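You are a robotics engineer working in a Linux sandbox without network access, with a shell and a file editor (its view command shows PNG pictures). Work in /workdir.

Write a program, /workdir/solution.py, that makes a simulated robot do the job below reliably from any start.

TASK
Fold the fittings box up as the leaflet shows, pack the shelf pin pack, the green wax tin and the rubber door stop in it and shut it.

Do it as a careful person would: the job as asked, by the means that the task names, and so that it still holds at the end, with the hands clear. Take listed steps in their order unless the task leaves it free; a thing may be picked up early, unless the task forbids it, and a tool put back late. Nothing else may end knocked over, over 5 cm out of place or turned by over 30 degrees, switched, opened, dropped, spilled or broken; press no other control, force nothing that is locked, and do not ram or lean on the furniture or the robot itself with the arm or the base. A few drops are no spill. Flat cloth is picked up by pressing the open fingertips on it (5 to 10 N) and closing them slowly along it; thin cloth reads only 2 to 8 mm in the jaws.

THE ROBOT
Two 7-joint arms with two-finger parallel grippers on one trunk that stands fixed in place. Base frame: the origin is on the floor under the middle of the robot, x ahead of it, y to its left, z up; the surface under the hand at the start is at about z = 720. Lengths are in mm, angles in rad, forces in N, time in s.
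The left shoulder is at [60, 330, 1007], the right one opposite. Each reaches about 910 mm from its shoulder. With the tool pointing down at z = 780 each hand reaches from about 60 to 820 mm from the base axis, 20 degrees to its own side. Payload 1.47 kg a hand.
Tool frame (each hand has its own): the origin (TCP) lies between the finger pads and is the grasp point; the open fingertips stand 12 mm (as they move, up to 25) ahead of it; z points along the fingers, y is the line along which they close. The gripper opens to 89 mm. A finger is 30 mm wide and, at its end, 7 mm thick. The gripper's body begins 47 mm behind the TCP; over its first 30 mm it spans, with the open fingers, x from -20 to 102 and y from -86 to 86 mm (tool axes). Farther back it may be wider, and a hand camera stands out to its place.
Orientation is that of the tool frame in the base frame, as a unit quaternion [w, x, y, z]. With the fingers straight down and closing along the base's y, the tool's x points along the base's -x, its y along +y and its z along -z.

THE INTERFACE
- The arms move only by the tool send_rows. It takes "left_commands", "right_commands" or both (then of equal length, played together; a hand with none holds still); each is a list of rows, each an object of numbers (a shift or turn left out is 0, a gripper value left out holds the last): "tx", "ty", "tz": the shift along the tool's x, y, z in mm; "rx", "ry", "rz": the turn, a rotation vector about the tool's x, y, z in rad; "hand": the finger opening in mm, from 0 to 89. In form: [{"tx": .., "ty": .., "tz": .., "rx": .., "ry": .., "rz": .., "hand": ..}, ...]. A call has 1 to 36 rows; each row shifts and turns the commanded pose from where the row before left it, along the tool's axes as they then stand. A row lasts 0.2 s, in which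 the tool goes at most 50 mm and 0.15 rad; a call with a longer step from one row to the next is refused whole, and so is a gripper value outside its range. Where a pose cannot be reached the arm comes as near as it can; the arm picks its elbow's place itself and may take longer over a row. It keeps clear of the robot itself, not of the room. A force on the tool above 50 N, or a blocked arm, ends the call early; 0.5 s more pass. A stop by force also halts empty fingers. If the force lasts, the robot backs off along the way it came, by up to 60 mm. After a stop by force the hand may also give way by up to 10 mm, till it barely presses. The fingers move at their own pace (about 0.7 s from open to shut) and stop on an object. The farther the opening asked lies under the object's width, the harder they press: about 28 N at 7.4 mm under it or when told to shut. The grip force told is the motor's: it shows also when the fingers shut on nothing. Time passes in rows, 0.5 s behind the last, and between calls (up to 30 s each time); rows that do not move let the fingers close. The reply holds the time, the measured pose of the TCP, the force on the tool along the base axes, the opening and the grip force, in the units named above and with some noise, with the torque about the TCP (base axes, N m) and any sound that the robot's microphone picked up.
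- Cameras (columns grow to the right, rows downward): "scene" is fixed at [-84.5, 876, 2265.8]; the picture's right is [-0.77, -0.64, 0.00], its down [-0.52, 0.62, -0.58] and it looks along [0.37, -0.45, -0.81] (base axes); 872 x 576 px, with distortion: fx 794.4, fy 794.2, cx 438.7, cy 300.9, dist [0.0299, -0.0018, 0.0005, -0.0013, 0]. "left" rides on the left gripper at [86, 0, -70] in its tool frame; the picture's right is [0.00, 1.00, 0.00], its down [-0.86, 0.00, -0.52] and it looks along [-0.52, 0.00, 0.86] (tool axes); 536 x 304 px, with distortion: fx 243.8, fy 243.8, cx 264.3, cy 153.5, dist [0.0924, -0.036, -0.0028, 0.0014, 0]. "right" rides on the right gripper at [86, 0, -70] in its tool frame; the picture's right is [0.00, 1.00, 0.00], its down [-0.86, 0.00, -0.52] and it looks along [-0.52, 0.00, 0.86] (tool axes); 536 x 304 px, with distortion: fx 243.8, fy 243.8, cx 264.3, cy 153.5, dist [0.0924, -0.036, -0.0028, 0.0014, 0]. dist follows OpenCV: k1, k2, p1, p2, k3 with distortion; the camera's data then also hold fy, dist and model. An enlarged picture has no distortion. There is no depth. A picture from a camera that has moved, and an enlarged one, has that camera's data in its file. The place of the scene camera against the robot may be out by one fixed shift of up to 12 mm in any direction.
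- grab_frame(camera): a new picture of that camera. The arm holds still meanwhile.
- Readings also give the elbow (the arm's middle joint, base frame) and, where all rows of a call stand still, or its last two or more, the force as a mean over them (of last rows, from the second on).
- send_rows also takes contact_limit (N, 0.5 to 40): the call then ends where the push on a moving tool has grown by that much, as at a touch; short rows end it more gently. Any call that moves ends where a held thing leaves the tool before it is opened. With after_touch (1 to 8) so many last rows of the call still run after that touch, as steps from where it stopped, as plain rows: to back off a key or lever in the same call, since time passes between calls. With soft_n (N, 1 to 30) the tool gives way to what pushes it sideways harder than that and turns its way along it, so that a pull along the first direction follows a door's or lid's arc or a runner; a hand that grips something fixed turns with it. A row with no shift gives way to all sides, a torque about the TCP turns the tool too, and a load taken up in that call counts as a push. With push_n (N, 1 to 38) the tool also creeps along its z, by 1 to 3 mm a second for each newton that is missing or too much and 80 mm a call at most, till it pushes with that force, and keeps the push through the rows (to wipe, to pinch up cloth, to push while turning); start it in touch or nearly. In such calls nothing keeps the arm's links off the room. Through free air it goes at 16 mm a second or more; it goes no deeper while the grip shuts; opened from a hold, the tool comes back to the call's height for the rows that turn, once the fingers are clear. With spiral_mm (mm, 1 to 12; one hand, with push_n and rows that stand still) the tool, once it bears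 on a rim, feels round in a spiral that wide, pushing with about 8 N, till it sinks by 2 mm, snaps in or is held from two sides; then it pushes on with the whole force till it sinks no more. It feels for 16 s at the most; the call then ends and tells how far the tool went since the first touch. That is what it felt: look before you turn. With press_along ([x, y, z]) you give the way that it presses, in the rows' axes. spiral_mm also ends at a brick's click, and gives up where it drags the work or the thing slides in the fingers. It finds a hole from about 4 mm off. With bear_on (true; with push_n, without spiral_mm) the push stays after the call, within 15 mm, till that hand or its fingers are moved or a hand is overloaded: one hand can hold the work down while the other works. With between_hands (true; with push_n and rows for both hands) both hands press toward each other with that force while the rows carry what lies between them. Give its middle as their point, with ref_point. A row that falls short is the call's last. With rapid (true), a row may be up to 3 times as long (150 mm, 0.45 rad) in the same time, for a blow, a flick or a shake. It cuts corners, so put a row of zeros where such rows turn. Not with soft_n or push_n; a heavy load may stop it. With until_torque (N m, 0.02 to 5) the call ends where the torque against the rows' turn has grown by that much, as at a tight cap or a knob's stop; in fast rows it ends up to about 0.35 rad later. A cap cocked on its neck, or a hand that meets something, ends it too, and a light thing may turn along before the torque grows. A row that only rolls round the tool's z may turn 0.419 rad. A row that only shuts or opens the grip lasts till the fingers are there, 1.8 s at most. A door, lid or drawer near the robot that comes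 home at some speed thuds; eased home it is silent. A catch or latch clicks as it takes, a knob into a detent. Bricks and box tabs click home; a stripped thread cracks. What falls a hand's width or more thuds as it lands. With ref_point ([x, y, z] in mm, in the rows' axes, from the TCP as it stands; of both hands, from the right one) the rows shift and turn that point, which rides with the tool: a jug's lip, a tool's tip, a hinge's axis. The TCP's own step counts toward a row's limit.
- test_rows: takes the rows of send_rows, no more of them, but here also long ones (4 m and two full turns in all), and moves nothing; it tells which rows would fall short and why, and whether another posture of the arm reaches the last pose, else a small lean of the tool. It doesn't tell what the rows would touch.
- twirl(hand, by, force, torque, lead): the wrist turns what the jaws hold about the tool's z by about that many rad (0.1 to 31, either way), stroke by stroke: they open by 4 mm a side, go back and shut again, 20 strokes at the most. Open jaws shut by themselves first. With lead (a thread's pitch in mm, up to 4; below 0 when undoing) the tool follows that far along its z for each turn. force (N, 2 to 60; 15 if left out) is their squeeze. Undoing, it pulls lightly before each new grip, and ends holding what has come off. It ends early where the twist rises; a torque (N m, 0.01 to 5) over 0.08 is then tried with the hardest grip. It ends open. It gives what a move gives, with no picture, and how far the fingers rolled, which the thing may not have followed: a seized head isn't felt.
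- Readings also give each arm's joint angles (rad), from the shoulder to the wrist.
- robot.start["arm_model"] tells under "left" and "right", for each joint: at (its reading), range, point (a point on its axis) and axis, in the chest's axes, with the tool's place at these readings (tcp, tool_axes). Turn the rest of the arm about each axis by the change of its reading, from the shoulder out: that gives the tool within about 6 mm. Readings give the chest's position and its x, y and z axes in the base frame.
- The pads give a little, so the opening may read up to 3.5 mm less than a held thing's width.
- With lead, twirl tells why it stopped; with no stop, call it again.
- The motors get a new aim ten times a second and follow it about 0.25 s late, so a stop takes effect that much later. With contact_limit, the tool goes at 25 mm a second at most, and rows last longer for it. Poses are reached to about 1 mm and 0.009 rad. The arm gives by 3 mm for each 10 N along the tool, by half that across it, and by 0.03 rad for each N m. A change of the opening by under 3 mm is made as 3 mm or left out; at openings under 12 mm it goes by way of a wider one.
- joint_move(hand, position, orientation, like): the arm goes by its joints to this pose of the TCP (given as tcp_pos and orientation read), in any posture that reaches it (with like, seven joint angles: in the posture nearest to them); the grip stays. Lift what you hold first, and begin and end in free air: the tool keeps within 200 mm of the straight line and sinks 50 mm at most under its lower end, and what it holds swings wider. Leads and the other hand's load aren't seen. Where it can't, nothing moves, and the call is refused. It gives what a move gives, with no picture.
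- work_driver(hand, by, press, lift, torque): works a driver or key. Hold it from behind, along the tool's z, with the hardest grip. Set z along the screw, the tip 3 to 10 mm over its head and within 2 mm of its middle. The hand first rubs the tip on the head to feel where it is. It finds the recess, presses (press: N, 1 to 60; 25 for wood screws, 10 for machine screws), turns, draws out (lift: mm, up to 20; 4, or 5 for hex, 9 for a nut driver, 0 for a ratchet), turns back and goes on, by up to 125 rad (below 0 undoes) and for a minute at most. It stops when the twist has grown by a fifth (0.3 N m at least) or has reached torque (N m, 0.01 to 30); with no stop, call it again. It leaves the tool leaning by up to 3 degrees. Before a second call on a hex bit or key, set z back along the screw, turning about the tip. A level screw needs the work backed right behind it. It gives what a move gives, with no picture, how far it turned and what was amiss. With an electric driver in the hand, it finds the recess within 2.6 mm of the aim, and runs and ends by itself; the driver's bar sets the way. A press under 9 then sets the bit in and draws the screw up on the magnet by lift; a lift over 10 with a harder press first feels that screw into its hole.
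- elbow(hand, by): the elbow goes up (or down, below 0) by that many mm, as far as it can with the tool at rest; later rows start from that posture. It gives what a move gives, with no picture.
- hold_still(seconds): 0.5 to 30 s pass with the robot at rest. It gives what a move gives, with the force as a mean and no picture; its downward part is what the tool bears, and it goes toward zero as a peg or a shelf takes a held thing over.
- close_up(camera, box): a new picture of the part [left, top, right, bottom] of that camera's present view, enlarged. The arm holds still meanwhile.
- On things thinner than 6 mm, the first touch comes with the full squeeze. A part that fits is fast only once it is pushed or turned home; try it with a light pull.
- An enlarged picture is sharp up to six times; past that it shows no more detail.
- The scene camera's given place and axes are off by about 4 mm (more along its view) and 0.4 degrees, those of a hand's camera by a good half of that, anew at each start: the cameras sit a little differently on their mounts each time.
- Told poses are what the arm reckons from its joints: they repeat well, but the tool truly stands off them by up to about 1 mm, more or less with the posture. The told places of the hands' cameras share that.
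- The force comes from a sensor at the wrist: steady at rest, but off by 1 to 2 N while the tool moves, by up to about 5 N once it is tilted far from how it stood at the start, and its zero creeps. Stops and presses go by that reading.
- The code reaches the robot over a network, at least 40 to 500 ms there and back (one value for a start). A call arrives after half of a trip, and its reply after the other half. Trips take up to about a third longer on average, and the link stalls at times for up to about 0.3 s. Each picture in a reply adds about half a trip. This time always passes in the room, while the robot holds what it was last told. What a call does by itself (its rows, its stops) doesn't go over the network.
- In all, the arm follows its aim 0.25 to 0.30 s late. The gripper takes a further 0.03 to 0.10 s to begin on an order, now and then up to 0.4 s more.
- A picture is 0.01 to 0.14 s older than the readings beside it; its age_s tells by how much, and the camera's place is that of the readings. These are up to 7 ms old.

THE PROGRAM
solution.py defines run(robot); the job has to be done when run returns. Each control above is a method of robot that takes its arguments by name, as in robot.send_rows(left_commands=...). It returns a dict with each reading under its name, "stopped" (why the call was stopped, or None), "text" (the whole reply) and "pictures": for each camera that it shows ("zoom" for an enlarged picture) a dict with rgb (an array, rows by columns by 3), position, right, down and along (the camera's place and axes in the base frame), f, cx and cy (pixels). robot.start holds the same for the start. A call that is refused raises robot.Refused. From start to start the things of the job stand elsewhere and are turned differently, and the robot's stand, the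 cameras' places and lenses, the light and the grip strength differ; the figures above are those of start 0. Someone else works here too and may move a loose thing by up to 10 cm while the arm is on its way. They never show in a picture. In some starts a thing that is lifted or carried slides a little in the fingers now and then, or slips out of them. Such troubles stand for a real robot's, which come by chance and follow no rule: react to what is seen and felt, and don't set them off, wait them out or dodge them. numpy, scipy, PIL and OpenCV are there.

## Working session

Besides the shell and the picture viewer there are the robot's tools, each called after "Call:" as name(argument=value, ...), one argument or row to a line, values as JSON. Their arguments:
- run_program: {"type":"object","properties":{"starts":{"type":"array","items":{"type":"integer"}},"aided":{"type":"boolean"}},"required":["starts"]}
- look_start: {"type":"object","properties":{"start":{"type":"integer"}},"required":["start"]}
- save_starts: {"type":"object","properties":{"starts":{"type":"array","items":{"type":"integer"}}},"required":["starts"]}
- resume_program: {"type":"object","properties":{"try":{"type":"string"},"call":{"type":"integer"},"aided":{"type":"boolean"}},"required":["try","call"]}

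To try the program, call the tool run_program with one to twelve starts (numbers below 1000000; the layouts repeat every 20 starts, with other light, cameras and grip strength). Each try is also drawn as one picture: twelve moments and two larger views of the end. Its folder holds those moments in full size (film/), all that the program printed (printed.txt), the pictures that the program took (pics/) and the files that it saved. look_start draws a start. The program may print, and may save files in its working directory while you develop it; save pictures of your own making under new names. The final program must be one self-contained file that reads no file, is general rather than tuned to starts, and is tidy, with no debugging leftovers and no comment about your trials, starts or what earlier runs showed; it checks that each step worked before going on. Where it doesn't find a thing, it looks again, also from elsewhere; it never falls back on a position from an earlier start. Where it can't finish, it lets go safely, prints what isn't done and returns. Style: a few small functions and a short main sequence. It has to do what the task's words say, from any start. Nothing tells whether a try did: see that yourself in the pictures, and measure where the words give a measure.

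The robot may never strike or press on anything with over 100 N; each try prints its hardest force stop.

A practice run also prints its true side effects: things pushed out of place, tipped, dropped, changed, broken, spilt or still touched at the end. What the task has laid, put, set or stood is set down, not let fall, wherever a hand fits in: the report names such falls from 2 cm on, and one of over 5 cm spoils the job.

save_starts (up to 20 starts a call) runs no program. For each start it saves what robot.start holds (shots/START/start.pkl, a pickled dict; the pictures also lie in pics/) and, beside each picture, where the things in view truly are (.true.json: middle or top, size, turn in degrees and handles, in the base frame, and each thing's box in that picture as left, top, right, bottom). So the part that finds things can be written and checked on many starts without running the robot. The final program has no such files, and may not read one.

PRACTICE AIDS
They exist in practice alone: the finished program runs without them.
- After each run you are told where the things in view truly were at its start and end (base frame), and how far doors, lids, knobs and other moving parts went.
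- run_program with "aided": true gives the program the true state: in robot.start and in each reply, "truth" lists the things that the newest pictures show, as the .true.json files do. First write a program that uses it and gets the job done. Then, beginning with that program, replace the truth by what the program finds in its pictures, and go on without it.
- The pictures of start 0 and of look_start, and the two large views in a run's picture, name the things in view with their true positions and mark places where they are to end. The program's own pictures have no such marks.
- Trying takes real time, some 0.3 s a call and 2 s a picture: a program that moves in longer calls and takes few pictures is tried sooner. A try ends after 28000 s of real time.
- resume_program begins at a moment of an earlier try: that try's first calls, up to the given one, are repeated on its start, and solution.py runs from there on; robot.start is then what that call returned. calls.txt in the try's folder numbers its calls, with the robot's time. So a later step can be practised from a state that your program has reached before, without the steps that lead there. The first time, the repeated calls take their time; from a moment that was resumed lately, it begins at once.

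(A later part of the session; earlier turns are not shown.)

```bash
cd /workdir && cat mk.sh && wc -l dev/*.py && cat dev/arm.py
```

```text
#!/bin/sh
cat dev/arm.py dev/moves.py $(for f in "$@"; do echo dev/$f.py; done) dev/dbg.py > solution.py && python3 -m py_compile solution.py
  226 dev/arm.py
   27 dev/col.py
   71 dev/dbg.py
   29 dev/e.py
  120 dev/j1.py
  348 dev/job.py
   32 dev/kin.py
   15 dev/lay.py
  310 dev/moves.py
   20 dev/off.py
  142 dev/see.py
   11 dev/sheet.py
   11 dev/t1.py
   13 dev/t2.py
    8 dev/t3.py
   23 dev/vis.py
 1406 total
import re
import numpy as np
import cv2
from dataclasses import dataclass, replace
from functools import partial
from scipy.spatial.transform import Rotation

TABLE = 720.0
X, Y, Z = np.eye(3)
HANDS = ('left', 'right')
JOINT_STIFFNESS = np.array([1500., 1500., 1000., 1000., 1000., 800., 800.])   # N m / rad
TOOL_GIVE = np.diag([0.15, 0.15, 0.3])                                        # mm / N
ELBOW_OUT = [-0.7, 0.85, 0.9, 1.8, -0.7, 0.9]
SHOULDER = {'left': (60, 330, 1007), 'right': (60, -330, 1007)}
PAD_WIDTH, PAD_THICK, PAD_FACE = 31.0, 7.0, 5.5
CARD = 3.0


class Trouble(Exception):
    """A step did not come off."""


def vec(*a):
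    return np.array(a, float)


def unit(v):
    return np.asarray(v, float) / np.linalg.norm(v)


def turn(axis, degrees):
    return Rotation.from_rotvec(unit(axis) * np.radians(degrees)).as_matrix()


def sincos(degrees):
    return np.sin(np.radians(degrees)), np.cos(np.radians(degrees))


def wrap(degrees, middle=0.0):
    return (degrees - middle + 180.0) % 360.0 - 180.0 + middle


def wrist_range(hand, heading):
    """The same heading, in the range through which this wrist can roll."""
    return wrap(heading, 32.0 if hand == 'right' else -32.0)


def finger_reach(gap):
    """How far the fingertips stand ahead of the TCP at this opening."""
    return np.sqrt(55.0 ** 2 - (gap / 2 - 9) ** 2) - 30.0


def tool_axes(heading, lean):
    """Fingers down, camera side toward heading, top leaning by lean (degrees toward x and y)."""
    upright = turn(Z, heading) @ np.diag([1., -1., -1.])
    return Rotation.from_rotvec(np.radians([-lean[1], lean[0], 0])).as_matrix() @ upright


@dataclass
class Pose:
    tip: np.ndarray      # the point midway between the fingertips
    heading: float
    lean: np.ndarray
    gap: float

    @property
    def axes(self):
        return tool_axes(self.heading, self.lean)

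    @property
    def tcp(self):
        return self.tip - self.axes[:, 2] * finger_reach(self.gap)

    def shifted(self, by):
        return replace(self, tip=self.tip + by)

    def raised(self, z):
        return self.shifted(Z * (z - self.tip[2]))

    def toward(self, other, t):
        return Pose(*(a + (b - a) * t for a, b in zip(vars(self).values(), vars(other).values())))


class Arms:
    """Both arms, moved along ways of poses."""

    def __init__(self, robot):
        self.robot, self.last = robot, robot.start
        self.carrying, self.clicks = False, 0
        self.model = robot.start['arm_model']
        self.aim, self.zero = {}, {hand: np.zeros(3) for hand in HANDS}
        for hand in HANDS:
            self.resync(hand)

    def call(self, control, **arguments):
        reply = getattr(self.robot, control)(**arguments)
        self.clicks += ''.join(re.findall('heard:.*', reply['text'])).count('click')
        if 'left_tcp_pos' in reply:
            self.last = reply
        return reply

    def measured(self, hand):
        w, x, y, z = self.last[hand + '_orientation']
        axes = Rotation.from_quat([x, y, z, w]).as_matrix()
        up, gap = -axes[:, 2], self.last[hand + '_opening']
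        lean = up[:2] / max(np.hypot(*up[:2]), 1e-9) * np.degrees(np.arccos(min(up[2], 1.0)))
        ahead = tool_axes(0, lean).T @ axes[:, 0]
        heading = wrist_range(hand, np.degrees(np.arctan2(-ahead[1], ahead[0])))
        return Pose(self.last[hand + '_tcp_pos'] + axes[:, 2] * finger_reach(gap), heading, lean, gap)

    def force(self, hand):
        return self.last[hand + '_wrist_force'] - self.zero[hand]

    def tare(self, hand, pose):
        """Come to rest at a pose in free air and take the force and the pose read there as true."""
        self.go({hand: [pose] * 3}, pace=10)
        self.zero[hand] = np.array(self.last[hand + '_wrist_force'])
        self.resync(hand)

    def resync(self, hand):
        now = self.measured(hand)
        gap = self.aim[hand].gap if hand in self.aim else now.gap
        self.aim[hand] = replace(now, gap=gap).shifted(now.axes[:, 2] * (finger_reach(gap) - finger_reach(now.gap)))

    def kinematics(self, hand, joints):
        """The TCP, the tool's axes and the 6 x 7 Jacobian at these joint angles."""
        model = self.model[hand]
        moved, shift, points, axes = np.eye(3), np.zeros(3), [], []
        for angle, at, point, axis in zip(joints, model['at'], model['point'], model['axis']):
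            points.append(moved @ point + shift)
            axes.append(moved @ axis)
            step = turn(axes[-1], np.degrees(angle - at))
            moved, shift = step @ moved, step @ (shift - points[-1]) + points[-1]
        tcp = moved @ model['tcp'] + shift
        jacobian = np.c_[np.cross(axes, tcp - np.array(points)), axes].T
        return tcp + self.last['chest position'], moved @ np.transpose(model['tool_axes']), jacobian

    def posture(self, hand, pose):
        """Joint angles for a pose, with the elbow out to the side, away from where the shoulder locks."""
        roll = np.radians(30 + (pose.heading if hand == 'left' else -pose.heading))
        joints, scale = vec(*ELBOW_OUT, roll), vec(300, 300, 300, 1, 1, 1)
        for _ in range(40):
            tcp, axes, jacobian = self.kinematics(hand, joints)
            miss = np.r_[pose.tcp - tcp, Rotation.from_matrix(pose.axes @ axes.T).as_rotvec()] / scale
            joints += np.linalg.pinv(jacobian / scale[:, None], 1e-3) @ miss * min(1, 0.2 / (np.linalg.norm(miss) + 1e-9))
        return joints

    def give(self, hand):
        """The tool's shift for each newton that acts on it (3 x 3), in the present posture."""
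        levers = self.kinematics(hand, self.last[hand + '_joint angles'])[2][:3]
        tool = self.aim[hand].axes
        return levers / JOINT_STIFFNESS @ levers.T / 1000 + tool @ TOOL_GIVE @ tool.T

    def pushing(self, hand, pose, force):
        """The pose to ask for so that the tool stands at pose while it pushes with force."""
        return pose.shifted(self.give(hand) @ force)

    def steps(self, hand, way, pace, spin):
        here, out = self.aim[hand], []
        for there in way:
            angle = Rotation.from_matrix(here.axes.T @ there.axes).magnitude()
            angle = max(angle, np.radians(abs(there.heading - here.heading)))
            n = int(max(np.linalg.norm(there.tcp - here.tcp) / pace, angle / spin, 0)) + 1
            out += [here.toward(there, (i + 1) / n) for i in range(n)]
            here = there
        return out

    def row(self, here, there):
        shift = here.axes.T @ (there.tcp - here.tcp)
        spin = Rotation.from_matrix(here.axes.T @ there.axes).as_rotvec()
        return dict(zip(('tx', 'ty', 'tz', 'rx', 'ry', 'rz', 'hand'),
                        map(float, (*shift, *spin, np.clip(there.gap, 0, 89)))))

    def move(self, ways, pace=35.0, spin=0.125, **options):
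        """Take each named hand through its poses. Returns why it was stopped, or None."""
        plans = {hand: self.steps(hand, way, pace, spin) for hand, way in ways.items()}
        while any(plans.values()):
            count = min(36, max(map(len, plans.values())))
            parts = {hand: (plan + [plan[-1] if plan else self.aim[hand]] * count)[:count] for hand, plan in plans.items()}
            rows = {hand + '_commands': [self.row(*pair) for pair in zip([self.aim[hand]] + part, part)]
                    for hand, part in parts.items()}
            stopped = self.call('send_rows', **rows, **options)['stopped']
            if stopped and 'left the tool' in stopped and not self.carrying:
                count = int(re.search(r'row (\d+)', stopped).group(1))
                self.recover({hand: part[count - 1] for hand, part in parts.items()})
            elif stopped:
                for hand in HANDS:
                    self.resync(hand)
                return stopped
            else:
                for hand, part in parts.items():
                    self.aim[hand] = part[-1]
                    self.check_reached(hand)
            plans = {hand: plan[count:] for hand, plan in plans.items()}
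        return None

    def go(self, ways, **options):
        stopped = self.move(ways, **options)
        if stopped:
            raise Trouble(stopped)

    def settle(self, hand, pose):
        """Go to a pose in free air by the joints, with the elbow out to the side, if there is such a way."""
        x, y, z, w = Rotation.from_matrix(pose.axes).as_quat()
        try:
            self.call('joint_move', hand=hand, position=pose.tcp.tolist(), orientation=[w, x, y, z],
                      like=self.posture(hand, pose).tolist())
        except self.robot.Refused:
            return
        self.resync(hand)

    def recover(self, poses):
        """Card that slides off a finger stops the call and slackens both hands: take up the aims again."""
        self.aim.update(poses)
        aims = dict(self.aim)
        for hand in HANDS:
            self.resync(hand)
        for hand in sorted(HANDS, key=lambda hand: hand in poses):
            self.move({hand: [aims[hand]]}, pace=6)

    def check_reached(self, hand):
        is_at, aim = self.measured(hand), self.aim[hand]
        miss = is_at.tcp - aim.tcp - self.give(hand) @ self.force(hand)
        if np.linalg.norm(miss) > 12 or Rotation.from_matrix(is_at.axes.T @ aim.axes).magnitude() > 0.1:
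            self.resync(hand)
            raise Trouble(f'the {hand} hand cannot reach {aim.tip.round()}')
```

```bash
cd /workdir && cat dev/moves.py
```

```text
class Box:
    """Where the box lies. Its axes: x across the sides, y from the front wall to the lid, z up."""

    def __init__(self, x, y, yaw, z=TABLE):
        self.origin, self.yaw, self.axes = vec(x, y, z), yaw, turn(Z, yaw)

    def shifted(self, by):
        x, y, z = self.origin + by
        return Box(x, y, self.yaw, z)

    def world(self, points):
        return self.origin + np.asarray(points) @ self.axes.T

    def local(self, points):
        return (points - self.origin) @ self.axes

    def toward(self, other, t):
        return Box(*(self.origin + (other.origin - self.origin) * t)[:2], self.yaw + wrap(other.yaw - self.yaw) * t)

    def near(self, other, mm, degrees):
        return np.linalg.norm(self.origin - other.origin) < mm and abs(wrap(self.yaw - other.yaw)) < degrees

    def stance(self, hand, point, heading=180, lean=0, gap=0.0, cant=0):
        """A pose given in the box's axes; the hand's top leans along y by lean and along x by cant."""
        return Pose(self.world(point), wrist_range(hand, heading + self.yaw), self.axes[:2, :2] @ (cant, lean), gap)


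def travel(arms, hand, pose, height=115.0):
    """Up, across and down to a pose."""
    here, above = arms.aim[hand], pose.raised(max(TABLE + height, pose.tip[2]))
    if here.tip[2] < TABLE + height - 3:
        arms.go({hand: [here.raised(TABLE + height)]})
    arms.settle(hand, above)
    arms.go({hand: [above, pose]}, pace=25)


def press(arms, hand, force, floor):
    """Bring the push of a hand that bears on something to this force, going no lower than floor."""
    for _ in range(4):
        lacking = arms.force(hand) - force * Z
        if arms.measured(hand).tip[2] < floor:
            raise Trouble(f'the {hand} hand found nothing to press on')
        if np.linalg.norm(lacking) > 2.5:
            arms.go({hand: [arms.pushing(hand, arms.aim[hand], lacking)] * 3}, pace=4)


def hold(arms, hand, pose, force):
    """Set the lowest edge of the shut fingertips on the spot pose.tip and press down there."""
    pose = pose.shifted(Z * (abs(pose.axes[2, :2]) @ (PAD_WIDTH / 2 - 2, PAD_THICK - 1)))
    travel(arms, hand, pose.shifted(Z * 20))
    arms.tare(hand, pose.shifted(Z * 7))
    arms.go({hand: [pose, *[arms.pushing(hand, pose, -min(force, 15) * Z)] * 3]}, pace=4)
    press(arms, hand, force, pose.tip[2] - 6)


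def release(arms, hand, height=115.0):
    at = replace(arms.measured(hand), gap=arms.aim[hand].gap)
    arms.go({hand: [at.shifted(Z * 1), at.shifted(Z * 4), at.raised(max(TABLE + height, at.tip[2] + 8))]}, pace=15)


def finger_shape(gap, side):
    """Corners of one finger in tool axes, from the point between the fingertips."""
    pad = [(x * 14, side * (gap / 2 + y), z) for x in (-1, 1) for y in (0, 6) for z in (0, -30)]
    return np.array(pad + [(x * 8, side * (gap / 2 + 13), -12) for x in (-1, 1)])


def twice(poses):
    return [pose for pose in poses for _ in range(2)]


def drag(arms, box, goal):
    """Slide the flat blank under a fingertip of each hand."""
    spots = {'left': -146, 'right': 190}

    def finger(hand, box, z):
        tip = box.world((0, spots[hand], z))
        return Pose(tip, 0.0, unit((SHOULDER[hand] - tip)[:2]) * 30, 0.0)

    for hand in HANDS:
        hold(arms, hand, finger(hand, box, CARD), 15)
    sunk = {hand: arms.aim[hand].tip - finger(hand, box, 0).tip for hand in HANDS}
    ways = {hand: [finger(hand, box.toward(goal, t), 0).shifted(sunk[hand]) for t in np.linspace(0, 1, 30)] for hand in HANDS}
    arms.go(ways, pace=15)
    for hand in HANDS:
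        release(arms, hand)


def fold_flat_panel(arms, hand, holder, box, hinge, out, width, heading, upto, push=16, squash=0):
    """Raise a panel off the table by pushing on its cut edge, and bend it over by upto degrees.

    Returns the box with its place across that edge, and the table's height, as the finger felt them."""
    outward = box.axes @ vec(*out, 0)
    base = box.stance(hand, (*hinge, 0), heading).shifted(outward * PAD_FACE)

    def at(s, z, along=0.0, up=0.0):
        return arms.pushing(hand, base.shifted(outward * s + Z * z), outward * along + Z * up)

    def turning(angle):
        s, c = sincos(angle)
        on_edge = np.clip((85 - angle) / 40, 0, 1)
        lift = 200 / width * min(1, angle / 15)
        radius, drop = (width, np.interp(angle, [42, 67], [0, 9])) if angle < 90 else (width - 9, 0)
        return at(radius * c + 1.5 * s + slack * (1 - on_edge * c), 1.5 + radius * s - 1.5 * c - drop - slack * on_edge * s,
                  -push * on_edge * c - lift * s, -push * on_edge * s + lift * c)

    travel(arms, hand, at(width + 7, 20))
    arms.tare(hand, at(width + 7, 6))
    for z in (0, -2, -4):
        arms.go({hand: [at(width + 7, z, 0, -4)] * 3}, pace=4)
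        if arms.force(hand)[2] > 2:
            break
    base = base.raised(arms.measured(hand).tip[2])
    held = arms.aim[holder]
    arms.go({hand: [at(width, 0, -3, -3)]}, pace=2)
    arms.go({hand: [at(width, 0, -push, -2)] * 3, holder: [arms.pushing(holder, held, outward * push * 0.5)]}, pace=2)
    for _ in range(3):
        lacking = push - outward @ arms.force(hand)
        if lacking < 1.5:
            break
        base = base.shifted(-outward * (outward @ arms.give(hand) @ outward) * lacking)
        arms.go({hand: [at(width, 0, -push, -2)] * 3}, pace=2)
    slack = outward @ (arms.measured(hand).tip - base.tip) - width
    felt = box.shifted(outward * (outward @ (base.tip - box.world((*hinge, 0))) - PAD_FACE + slack) + Z * (base.tip[2] - box.origin[2]))
    arms.go({hand: [turning(angle) for angle in (5, 10, 15, 20, 28, 35, 45, 45)]}, pace=3)
    arms.go({hand: [turning(angle) for angle in (*range(55, upto - 3, 12), upto, upto)], holder: [held]}, pace=4)
    if squash:
        for _ in range(3):
            lacking = squash - arms.force(hand)[2]
            if lacking > 2.5:
                arms.go({hand: [arms.pushing(hand, arms.aim[hand], -Z * lacking)] * 3}, pace=3)
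        arms.call('hold_still', seconds=4)
    if upto < 90:
        arms.go({hand: [at(width * 0.7 + slack, width * 0.6), at(width + 12, 15)]}, pace=8)
    else:
        arms.go({hand: [turning(angle) for angle in range(upto, 84, -10)] + [at(25 + slack, width - 5), at(28 + slack, width + 20)]}, pace=6)
    return felt


def set_upright(arms, box, hinge, angle):
    """Pinch a panel that was bent over and leave it at angle."""
    outward, (s, c) = np.sign(hinge[0]), sincos(angle)

    def astride(r, gap):
        return box.stance('right', (hinge[0] + outward * r * c, hinge[1], 1.5 + r * s), 90, gap=gap, cant=outward * (90 - angle))

    if np.linalg.norm(arms.aim['right'].tip - astride(65, 50).tip) > 60:
        travel(arms, 'right', astride(65, 50), 80)
    arms.go({'right': [astride(65, 50)] * 3 + [astride(14, 50)] + [astride(14, 0)] * 6}, pace=15)
    arms.go({'right': [astride(14, 30)] * 3 + [astride(65, 30)]}, pace=15)


def fold_ear(arms, box, sx, sy):
    """Swing an ear in with one finger, then pinch it against its side so that the crease keeps it there.

    The finger leans out and rises as it goes, which lifts the ear's tip clear of the slot under it."""
    root, inward, along = vec(sx * 101.5, sy * 73.5, 0), vec(-sx, 0, 0), vec(0, sy, 0)
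    tool = box.axes.T @ box.stance('right', root, 90).axes
    side = np.sign(tool[:, 1] @ inward)

    def at(offset, gap, cant):
        return box.stance('right', root + turn(Y, sx * cant) @ offset, 90, gap=gap, cant=sx * cant)

    def swinging(angle, up=0, off=0):
        gap = np.interp(angle, [15, 60], [0, 50])
        radius = np.interp(angle, [-15, 15, 45, 90], [36, 45, 39, 29])
        z = np.interp(angle, [45, 105], [17, 24]) + up
        s, c = sincos(angle)
        ear, normal = along * c + inward * s, -along * s + inward * c
        corners = (finger_shape(gap, side) if angle > 0 else np.r_[finger_shape(0, 1), finger_shape(0, -1)]) @ tool.T
        middle = tool[:, 1] * side * (gap / 2 + 3) * (angle > 0)
        return at(ear * radius - normal * (1.5 + off + ((corners - middle) @ normal).max()) - middle + Z * z, gap, 7)

    def pinching(gap):
        return at(-along * 28 + inward * (gap / 2 - 2) + Z * 22, gap, 3)

    travel(arms, 'right', swinging(-50, up=45, off=8), 80)
    arms.go({'right': [swinging(-50, off=8)] * 2}, pace=5, contact_limit=12)
    arms.go({'right': [swinging(angle) for angle in (-45, -30, -15, 0, 15, 30, 45, 60, 60, 60, 75, 90, 105, 120, 135)]
             + [pinching(gap) for gap in (36, 24, 12, 12, 12)]}, pace=8)
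    arms.go({'right': [pinching(24), pinching(36)] + [swinging(angle) for angle in (135, 120, 105, 90, 80)] + [swinging(80, up=55)]}, pace=10)


def outer_tip(arms, box, y, z, lean, gap=0, push=0, down=0):
    """The left hand at the front wall, with the pad edge of its outer fingertip at (y, z)."""
    s, c = sincos(lean)
    pose = box.stance('left', (-25, y + gap / 2 * c, z + gap / 2 * s), 180, -lean, gap)
    return arms.pushing('left', pose, box.axes @ vec(0, push, -down))


def raise_front(arms, box):
    """Lift the front wall from under the inner wall, and press its narrow top flat on the ears."""
    edge = partial(outer_tip, arms, box)

    def rising(angle):
        s, c = sincos(angle)
        return edge(-81.5 - 60 * c, 60 * s - 3, 33, 0, 4)

    arms.go({'left': [edge(-183, 6, 33)]}, pace=15)
    arms.go({'left': [edge(-155, 6, 33)] + [rising(angle) for angle in range(12, 91, 13)]}, pace=5)
    arms.go({'left': twice([edge(-74, 60, 20, 0, 3), edge(-74, 59, 0, 0, 3)])}, pace=3, spin=0.06)
    arms.go({'left': twice(edge(-74, z, 0, 0, 1, down) for z, down in ((53, 12), (50, 20), (48, 28), (48, 34), (48, 34)))}, pace=3)
    arms.go({'left': [edge(-74, 53, 0), edge(-76, 62, 0), edge(-90, 80, 0), edge(-125, 80, 25, 85)]}, pace=8)


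def roll_front(arms, box):
    """Back the front wall with one finger and roll the inner wall over the ears with the other, until both are pinched."""
    edge = partial(outer_tip, arms, box)

    def backing(angle):
        s, c = sincos(angle)
        return edge(-76.5 - 20 * c - 1.5 * s, 1.5 + 20 * s - 1.5 * c, 45, 85, 6)

    def rolling(bend):
        (sh, ch), (s, c) = sincos(bend / 2), sincos(bend)
        y, z = 1.5 + 6.8 * sh + 32 * s - 1.5 * c, 46.5 + 6.8 * ch + 32 * c + 1.5 * s
        low = np.interp(bend, [90, 120, 150, 180], [20, 19, 16, 14.5])
        return edge(-78, low, np.degrees(np.arctan2(z - low, y)), np.hypot(z - low, y), 7, np.interp(bend, [70, 90, 180], [0, 4, 0]))

    def closing(y, z, lean, up=0):
        """The pad edge of the inner fingertip at (y, z), the outer pad on the front wall."""
        s, c = sincos(lean)
        gap = max(0, (y + 78) * c + (z - (48 if lean < 0 else z)) * s)
        return edge(y - gap * c, z - gap * s, lean, gap, 2, -up)

    arms.go({'left': [edge(-125, 35, 45, 85)]}, pace=8)
    arms.go({'left': twice([edge(-108, 17, 45, 85)] + [backing(angle) for angle in (55, 75, 90)])}, pace=4, spin=0.06)
    arms.go({'left': twice(rolling(bend) for bend in (70, 90, 105, 120, 135))}, pace=4, spin=0.06)
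    ends = [closing(-51, 20, 5), closing(-55, 18, -6), closing(-60, 18, -8, 3), closing(-65, 18, -8, 6), closing(-70, 18, -8, 6)]
    arms.go({'left': twice(twice(ends)) + [replace(ends[-1], gap=0)] * 5 + [edge(-73, 19, 0)] * 2}, pace=4, spin=0.06)


def press_tabs_home(arms, box):
    """The right hand presses on the wall's top as the left lets go of it."""
    release(arms, 'right')
    hold(arms, 'right', box.stance('right', (72, -73, 51), 90, cant=20), 30)
    opened = box.stance('left', (-25, -73, 19), gap=30)
    arms.go({'left': [opened] * 4})
    press(arms, 'right', 36, TABLE + 42)
    arms.go({'left': [opened.shifted(Z * 90)]}, pace=10)
    release(arms, 'right')


def slide_tray(arms, box, goal):
    """Take the tray by its front wall and slide it."""
    def grip(box, gap, z=22):
        return box.stance('left', (0, -73, z), gap=gap)

    travel(arms, 'left', grip(box, 28))
    arms.go({'left': [grip(box, 0)] * 5 + [grip(goal, 0)] * 2 + [grip(goal, 28)] * 4 + [grip(goal, 28, 115)]}, pace=12)


def crease_back_wall(arms, box):
    """Take the lid by its near wing, which keeps it straight, and swing it up about the back wall's crease."""
    def by_wing(angle, gap, back=0, pull=0):
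        swing = turn(X, angle)
        pose = box.stance('right', vec(97, 76.5, 1.5) + swing @ vec(0, 100, 16.5), 270, 55 - angle, gap)
        return arms.pushing('right', pose.shifted(-pose.axes[:, 2] * back), box.axes @ swing @ Y * pull)

    travel(arms, 'right', by_wing(0, 40, 100), 130)
    arms.tare('right', by_wing(0, 40))
    arms.go({'right': [by_wing(0, 0)] * 5})
    arms.go({'right': [by_wing(angle, 0, 0, 3) for angle in (5, 10, 20, 30, 45, 60, 75, 85, 90, 90)]}, pace=8, spin=0.08)
    arms.go({'right': [by_wing(angle, 0) for angle in (75, 60, 50)] + [by_wing(50, 40)] * 4
             + [by_wing(50, 40, 70), by_wing(50, 40, 70).shifted(Z * 100)]}, pace=12)


def shut_lid(arms, box):
    """Push the lid over. Astride the back edge, the right hand backs it while the left tucks the flap in."""
    def behind(wall, lid, r, gap):
        """The front finger on the lid's outer face, r from the lid's crease."""
        (sw, cw), (s, c) = sincos(wall), sincos(wall + lid)
        along, out = vec(0, c, s), vec(0, s, -c)
        tool = box.axes.T @ box.stance('right', (0, 0, 0), 180, 45).axes
        side = -np.sign(tool[1, 1])
        corners = finger_shape(gap, side) @ tool.T
        crease = vec(0, 76.5 + 44.7 * cw, 1.5 + 44.7 * sw)
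        point = crease + along * (r - tool[:, 1] @ along * side * gap / 2) + out * (1.5 - (corners @ out).min())
        return box.stance('right', point, 180, 45, gap)

    def astride(lid, back=0):
        s, c = sincos(lid)
        front, rear = vec(76.5 - 76 * s + 1.5 * c, 46.2 + 76 * c + 1.5 * s), vec(78.5 + back, 37)
        span = rear - front
        return box.stance('right', (0, *(front + rear) / 2), 180, np.degrees(np.arctan2(-span[1], span[0])), np.hypot(*span))

    def tucking(lid, flap, r, off=0, push=0):
        """The fingertip on the flap, r from its crease; flap is its turn from upright."""
        (s, c), (sf, cf) = sincos(lid), sincos(flap)
        point = vec(80 - 143.8 * s, 46.2 + 143.8 * c) + r * vec(-sf, cf) + vec(cf, sf) * (1.5 + off + 3.9 * abs(cf + sf))
        return arms.pushing('left', box.stance('left', (0, *point), 180, -45), box.axes @ Y * push)

    above = behind(22, 0, 150, 0).shifted(Z * 110)
    travel(arms, 'right', above, 200)
    arms.go({'right': [behind(22, 0, 150, 0)]}, pace=25)
    arms.tare('right', behind(22, 0, 120, 0))
    arms.go({'right': [behind(wall, 0, 120, 0) for wall in (35, 50, 70, 90)]}, pace=10)
    arms.go({'right': [behind(90, 15, 100, 40)] + [behind(90, 30, 76, 85)] * 2}, pace=6)
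    release(arms, 'left', 60)
    arms.go({'left': [box.stance('left', (0, -130, 80), 180, -45)] * 2}, pace=10)
    arms.go({'right': [behind(90, 38, 76, 85), behind(90, 46, 76, 85)] + [astride(lid) for lid in (55, 60, 68, 68)]}, pace=4)
    arms.go({'left': [tucking(68, 122, 28, 30)] * 2}, pace=10)
    arms.go({'left': [tucking(68, *step) for step in ((122, 28, 8), (137, 27, 0, 2), (152, 25, 0, 3), (167, 23, 0, 4), (185, 21, 0, 5), (185, 21, 0, 5))]}, pace=3)
    arms.go({'right': twice(astride(lid) for lid in (70, 72, 74, 76, 78)),
             'left': twice(tucking(lid, 185, r, 0, 5) for lid, r in ((70, 20), (72, 19), (74, 18), (76, 17), (78, 16)))}, pace=10)
    arms.go({'left': [tucking(78, 180, 13, 35)]}, pace=5)
    arms.go({'right': [astride(lid) for lid in (82, 85, 88, 88, 88)]}, pace=2)
    arms.go({'right': [astride(88, 6)] * 3 + [astride(88, 6).shifted(Z * 80)]}, pace=8)
```

```bash
cd /workdir && cat dev/see.py
```

```text
def mirrored(outline):
    return [(-x, y) for x, y in outline[1::-1] + outline[:1:-1]]


def strip(half, start, end, half_at_end=None):
    way, far = np.sign(end - start), half_at_end or half
    return [(-way * half, start), (way * half, start), (way * far, end), (-way * far, end)]


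# The flat blank: each panel's parent and its outline, anticlockwise, beginning with the crease between the two.
PANELS = {'base': (None, strip(101.5, -76.5, 76.5)),
          'front wall': ('base', strip(101.5, -76.5, -121.5)),
          'wall top': ('front wall', strip(101.5, -121.5, -128.3)),
          'inner wall': ('wall top', strip(96, -128.3, -171.5)),
          'back wall': ('base', strip(101.5, 76.5, 121.2)),
          'lid': ('back wall', strip(98, 121.2, 265)),
          'flap': ('lid', strip(94, 265, 301, 80))}
for SIDE, SHAPE in (('near', list), ('far', mirrored)):
    PANELS.update({
        f'{SIDE} side': ('base', SHAPE([(101.5, 73.5), (101.5, -73.5), (147, -73.5), (147, 73.5)])),
        f'{SIDE} front ear': (f'{SIDE} side', SHAPE([(145, -73.5), (104, -73.5), (104, -131), (135, -131), (145, -110)])),
        f'{SIDE} back ear': (f'{SIDE} side', SHAPE([(103, 73.5), (145, 73.5), (145, 105), (135, 124.5), (103, 124.5)])),
        f'{SIDE} wing': ('lid', SHAPE([(97, 257), (97, 128), (109, 133), (119, 143), (135, 167), (135, 243)]))})


def panel_corners(folds):
    """The corners of every panel in the box's axes, with the creases bent by these angles."""
    frames, corners = {None: (np.eye(3), np.zeros(3))}, []
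    for name, (parent, outline) in PANELS.items():
        flat = np.c_[outline, np.full(len(outline), CARD / 2)]
        bend, (axes, shift) = turn(flat[1] - flat[0], folds.get(name, 0)), frames[parent]
        frames[name] = axes, shift = axes @ bend, shift + axes @ (flat[0] - bend @ flat[0])
        corners.append(np.r_[flat - Z * CARD / 2, flat + Z * CARD / 2] @ axes.T + shift)
    return corners


def draw(shape, bodies):
    """A mask of convex bodies, given by their corners in pixels."""
    mask = np.zeros(shape[:2], np.uint8)
    for corners in bodies:
        cv2.fillConvexPoly(mask, cv2.convexHull(np.int32(np.round(corners * 16))), 1, shift=4)
    return mask


def disc(radius):
    return cv2.getStructuringElement(cv2.MORPH_ELLIPSE, (2 * int(radius) + 1,) * 2)


def ramp(value, no, yes):
    return np.clip((value - no) / (yes - no), 0, 1)


CELL = 2.0
GRID = np.stack(np.meshgrid(np.arange(300, 900, CELL), np.arange(-650, 520, CELL)), -1)    # a plan of the table


def cells(points):
    return (np.asarray(points)[..., :2] - GRID[0, 0]) / CELL


class View:
    """A hand camera's picture, and for each sort of thing a layer that tells where it shows (0 to 1)."""

    def __init__(self, picture):
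        self.position, self.axes = vec(*picture['position']), np.array([picture[k] for k in ('right', 'down', 'along')])
        lens = np.array([[picture['f'], 0, picture['cx']], [0, picture['fy'], picture['cy']], [0, 0, 1]])
        self.lens = np.diag([2, 2, 1]) @ lens
        size = 2 * picture['rgb'].shape[1], 2 * picture['rgb'].shape[0]
        maps = cv2.initUndistortRectifyMap(lens, vec(*picture['dist']), None, self.lens, size, cv2.CV_32F)
        rgb = cv2.GaussianBlur(cv2.remap(np.float32(picture['rgb']), *maps, cv2.INTER_LINEAR), (0, 0), 1.2) + 2
        warm, lit = np.log(rgb[..., 0] / rgb[..., 2]), rgb.min(2) > 60
        table = np.median(rgb[lit & (warm < np.percentile(warm[lit], 20) + 0.1)], 0)
        red, green, blue = np.moveaxis(np.log(rgb / table), 2, 0)
        warm, yellow, bright = red - blue, green - 0.6 * red - 0.4 * blue, (red + green + blue) / 3
        _, blobs = cv2.connectedComponents(np.uint8((rgb / table).max(2) < 0.45))
        fingers = np.isin(blobs, blobs[-1][blobs[-1] > 0]) | (rgb.max(2) < 2.5)
        self.seen = np.float32(1 - cv2.dilate(np.uint8(fingers), disc(4)))
        glare = ramp(bright, 0.2, 0.3) * ramp(warm, 0.5, 0.4)
        self.layers = {
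            'card': ramp(warm, 0.1, 0.45),
            'table': ramp(abs(warm), 0.25, 0.15) * ramp(abs(yellow), 0.12, 0.08) * ramp(abs(bright + 0.1), 0.45, 0.35),
            'yellow': np.maximum(ramp(yellow, 0.03, 0.09) * ramp(warm, 0.1, 0.25) * ramp(bright, -0.9, -0.5), glare / 2),
            'green': ramp(yellow, 0.08, 0.18) * ramp(warm, 0.3, 0.15),
            'black': ramp(bright, -0.35, -0.65) * ramp(abs(warm - 0.15), 0.5, 0.3) * ramp(yellow, 0.2, 0.1)}

    def pixels(self, points):
        rays = (points - self.position) @ self.axes.T @ self.lens.T
        return rays[..., :2] / np.maximum(rays[..., 2:], 1)

    def evidence(self, layer):
        """1 where the layer shows, -1 where it does not, 0 where the view is blocked."""
        return np.float32((2 * self.layers[layer] - 1) * self.seen)

    def plan(self, layer, height=0.0):
        """The evidence laid out on the grid, for things at that height."""
        pixels = self.pixels(np.dstack([GRID, np.full(GRID.shape[:2], TABLE + height)]))
        return cv2.remap(self.evidence(layer), np.float32(np.clip(pixels, -9, 9999)), None, cv2.INTER_LINEAR)


def match(plan, bodies, yaws, blur=2.0):
    """Where on a plan a shape stands out best from its surroundings: (score up to 1, x, y, yaw)."""
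    reach = int(max(np.linalg.norm(body[:, :2], axis=1).max() for body in bodies) / CELL) + 12
    found = []
    for yaw in yaws:
        inside = draw((2 * reach + 1,) * 2, [(body @ turn(Z, yaw).T)[:, :2] / CELL + reach for body in bodies])
        around = cv2.dilate(inside, disc(10)) - cv2.dilate(inside, disc(2))
        scores = cv2.filter2D(plan, -1, np.float32(inside / inside.sum() - around / around.sum()) / 2, borderType=cv2.BORDER_CONSTANT)
        _, score, _, (column, row) = cv2.minMaxLoc(cv2.GaussianBlur(scores, (0, 0), blur))
        found.append((score, *GRID[row, column], yaw))
    return max(found)


def fit_box(view, yaws, folds, loose):
    """Find the box by its silhouette. Returns it, its creases with the loose ones as measured, and how well it matched."""
    evidence = view.evidence('card')

    def overlap(state):
        box = Box(state['x'], state['y'], state['yaw'], state['z'])
        mask = draw(evidence.shape, [view.pixels(box.world(corners)) for corners in panel_corners(state)])
        return cv2.mean(evidence, mask)[0] * cv2.countNonZero(mask) - 0.5 * sum(abs(state[name] - folds[name]) for name in loose)

    def climb(state, scales, steps):
        best = overlap(state)
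        for step in steps:
            before = None
            while best != before:
                before = best
                for name, scale in scales.items():
                    for tried in ({**state, name: state[name] + way * scale * step} for way in (1, -1)):
                        if (score := overlap(tried)) > best:
                            best, state = score, tried
        return state

    score, x, y, yaw = match(view.plan('card', CARD), panel_corners(folds), yaws)
    place = {'x': 1, 'y': 1, 'yaw': 0.3, 'z': 2}
    state = climb({**folds, 'x': x, 'y': y, 'yaw': yaw, 'z': TABLE}, place, (6, 2))
    for name in loose:
        state = max(({**state, name: folds[name] + by} for by in range(-140, 91, 10)), key=overlap)
    state = climb(state, {**place, **dict.fromkeys(loose, 2)}, (2, 1, 0.4))
    return Box(state['x'], state['y'], state['yaw']), {name: state[name] for name in folds}, score
```

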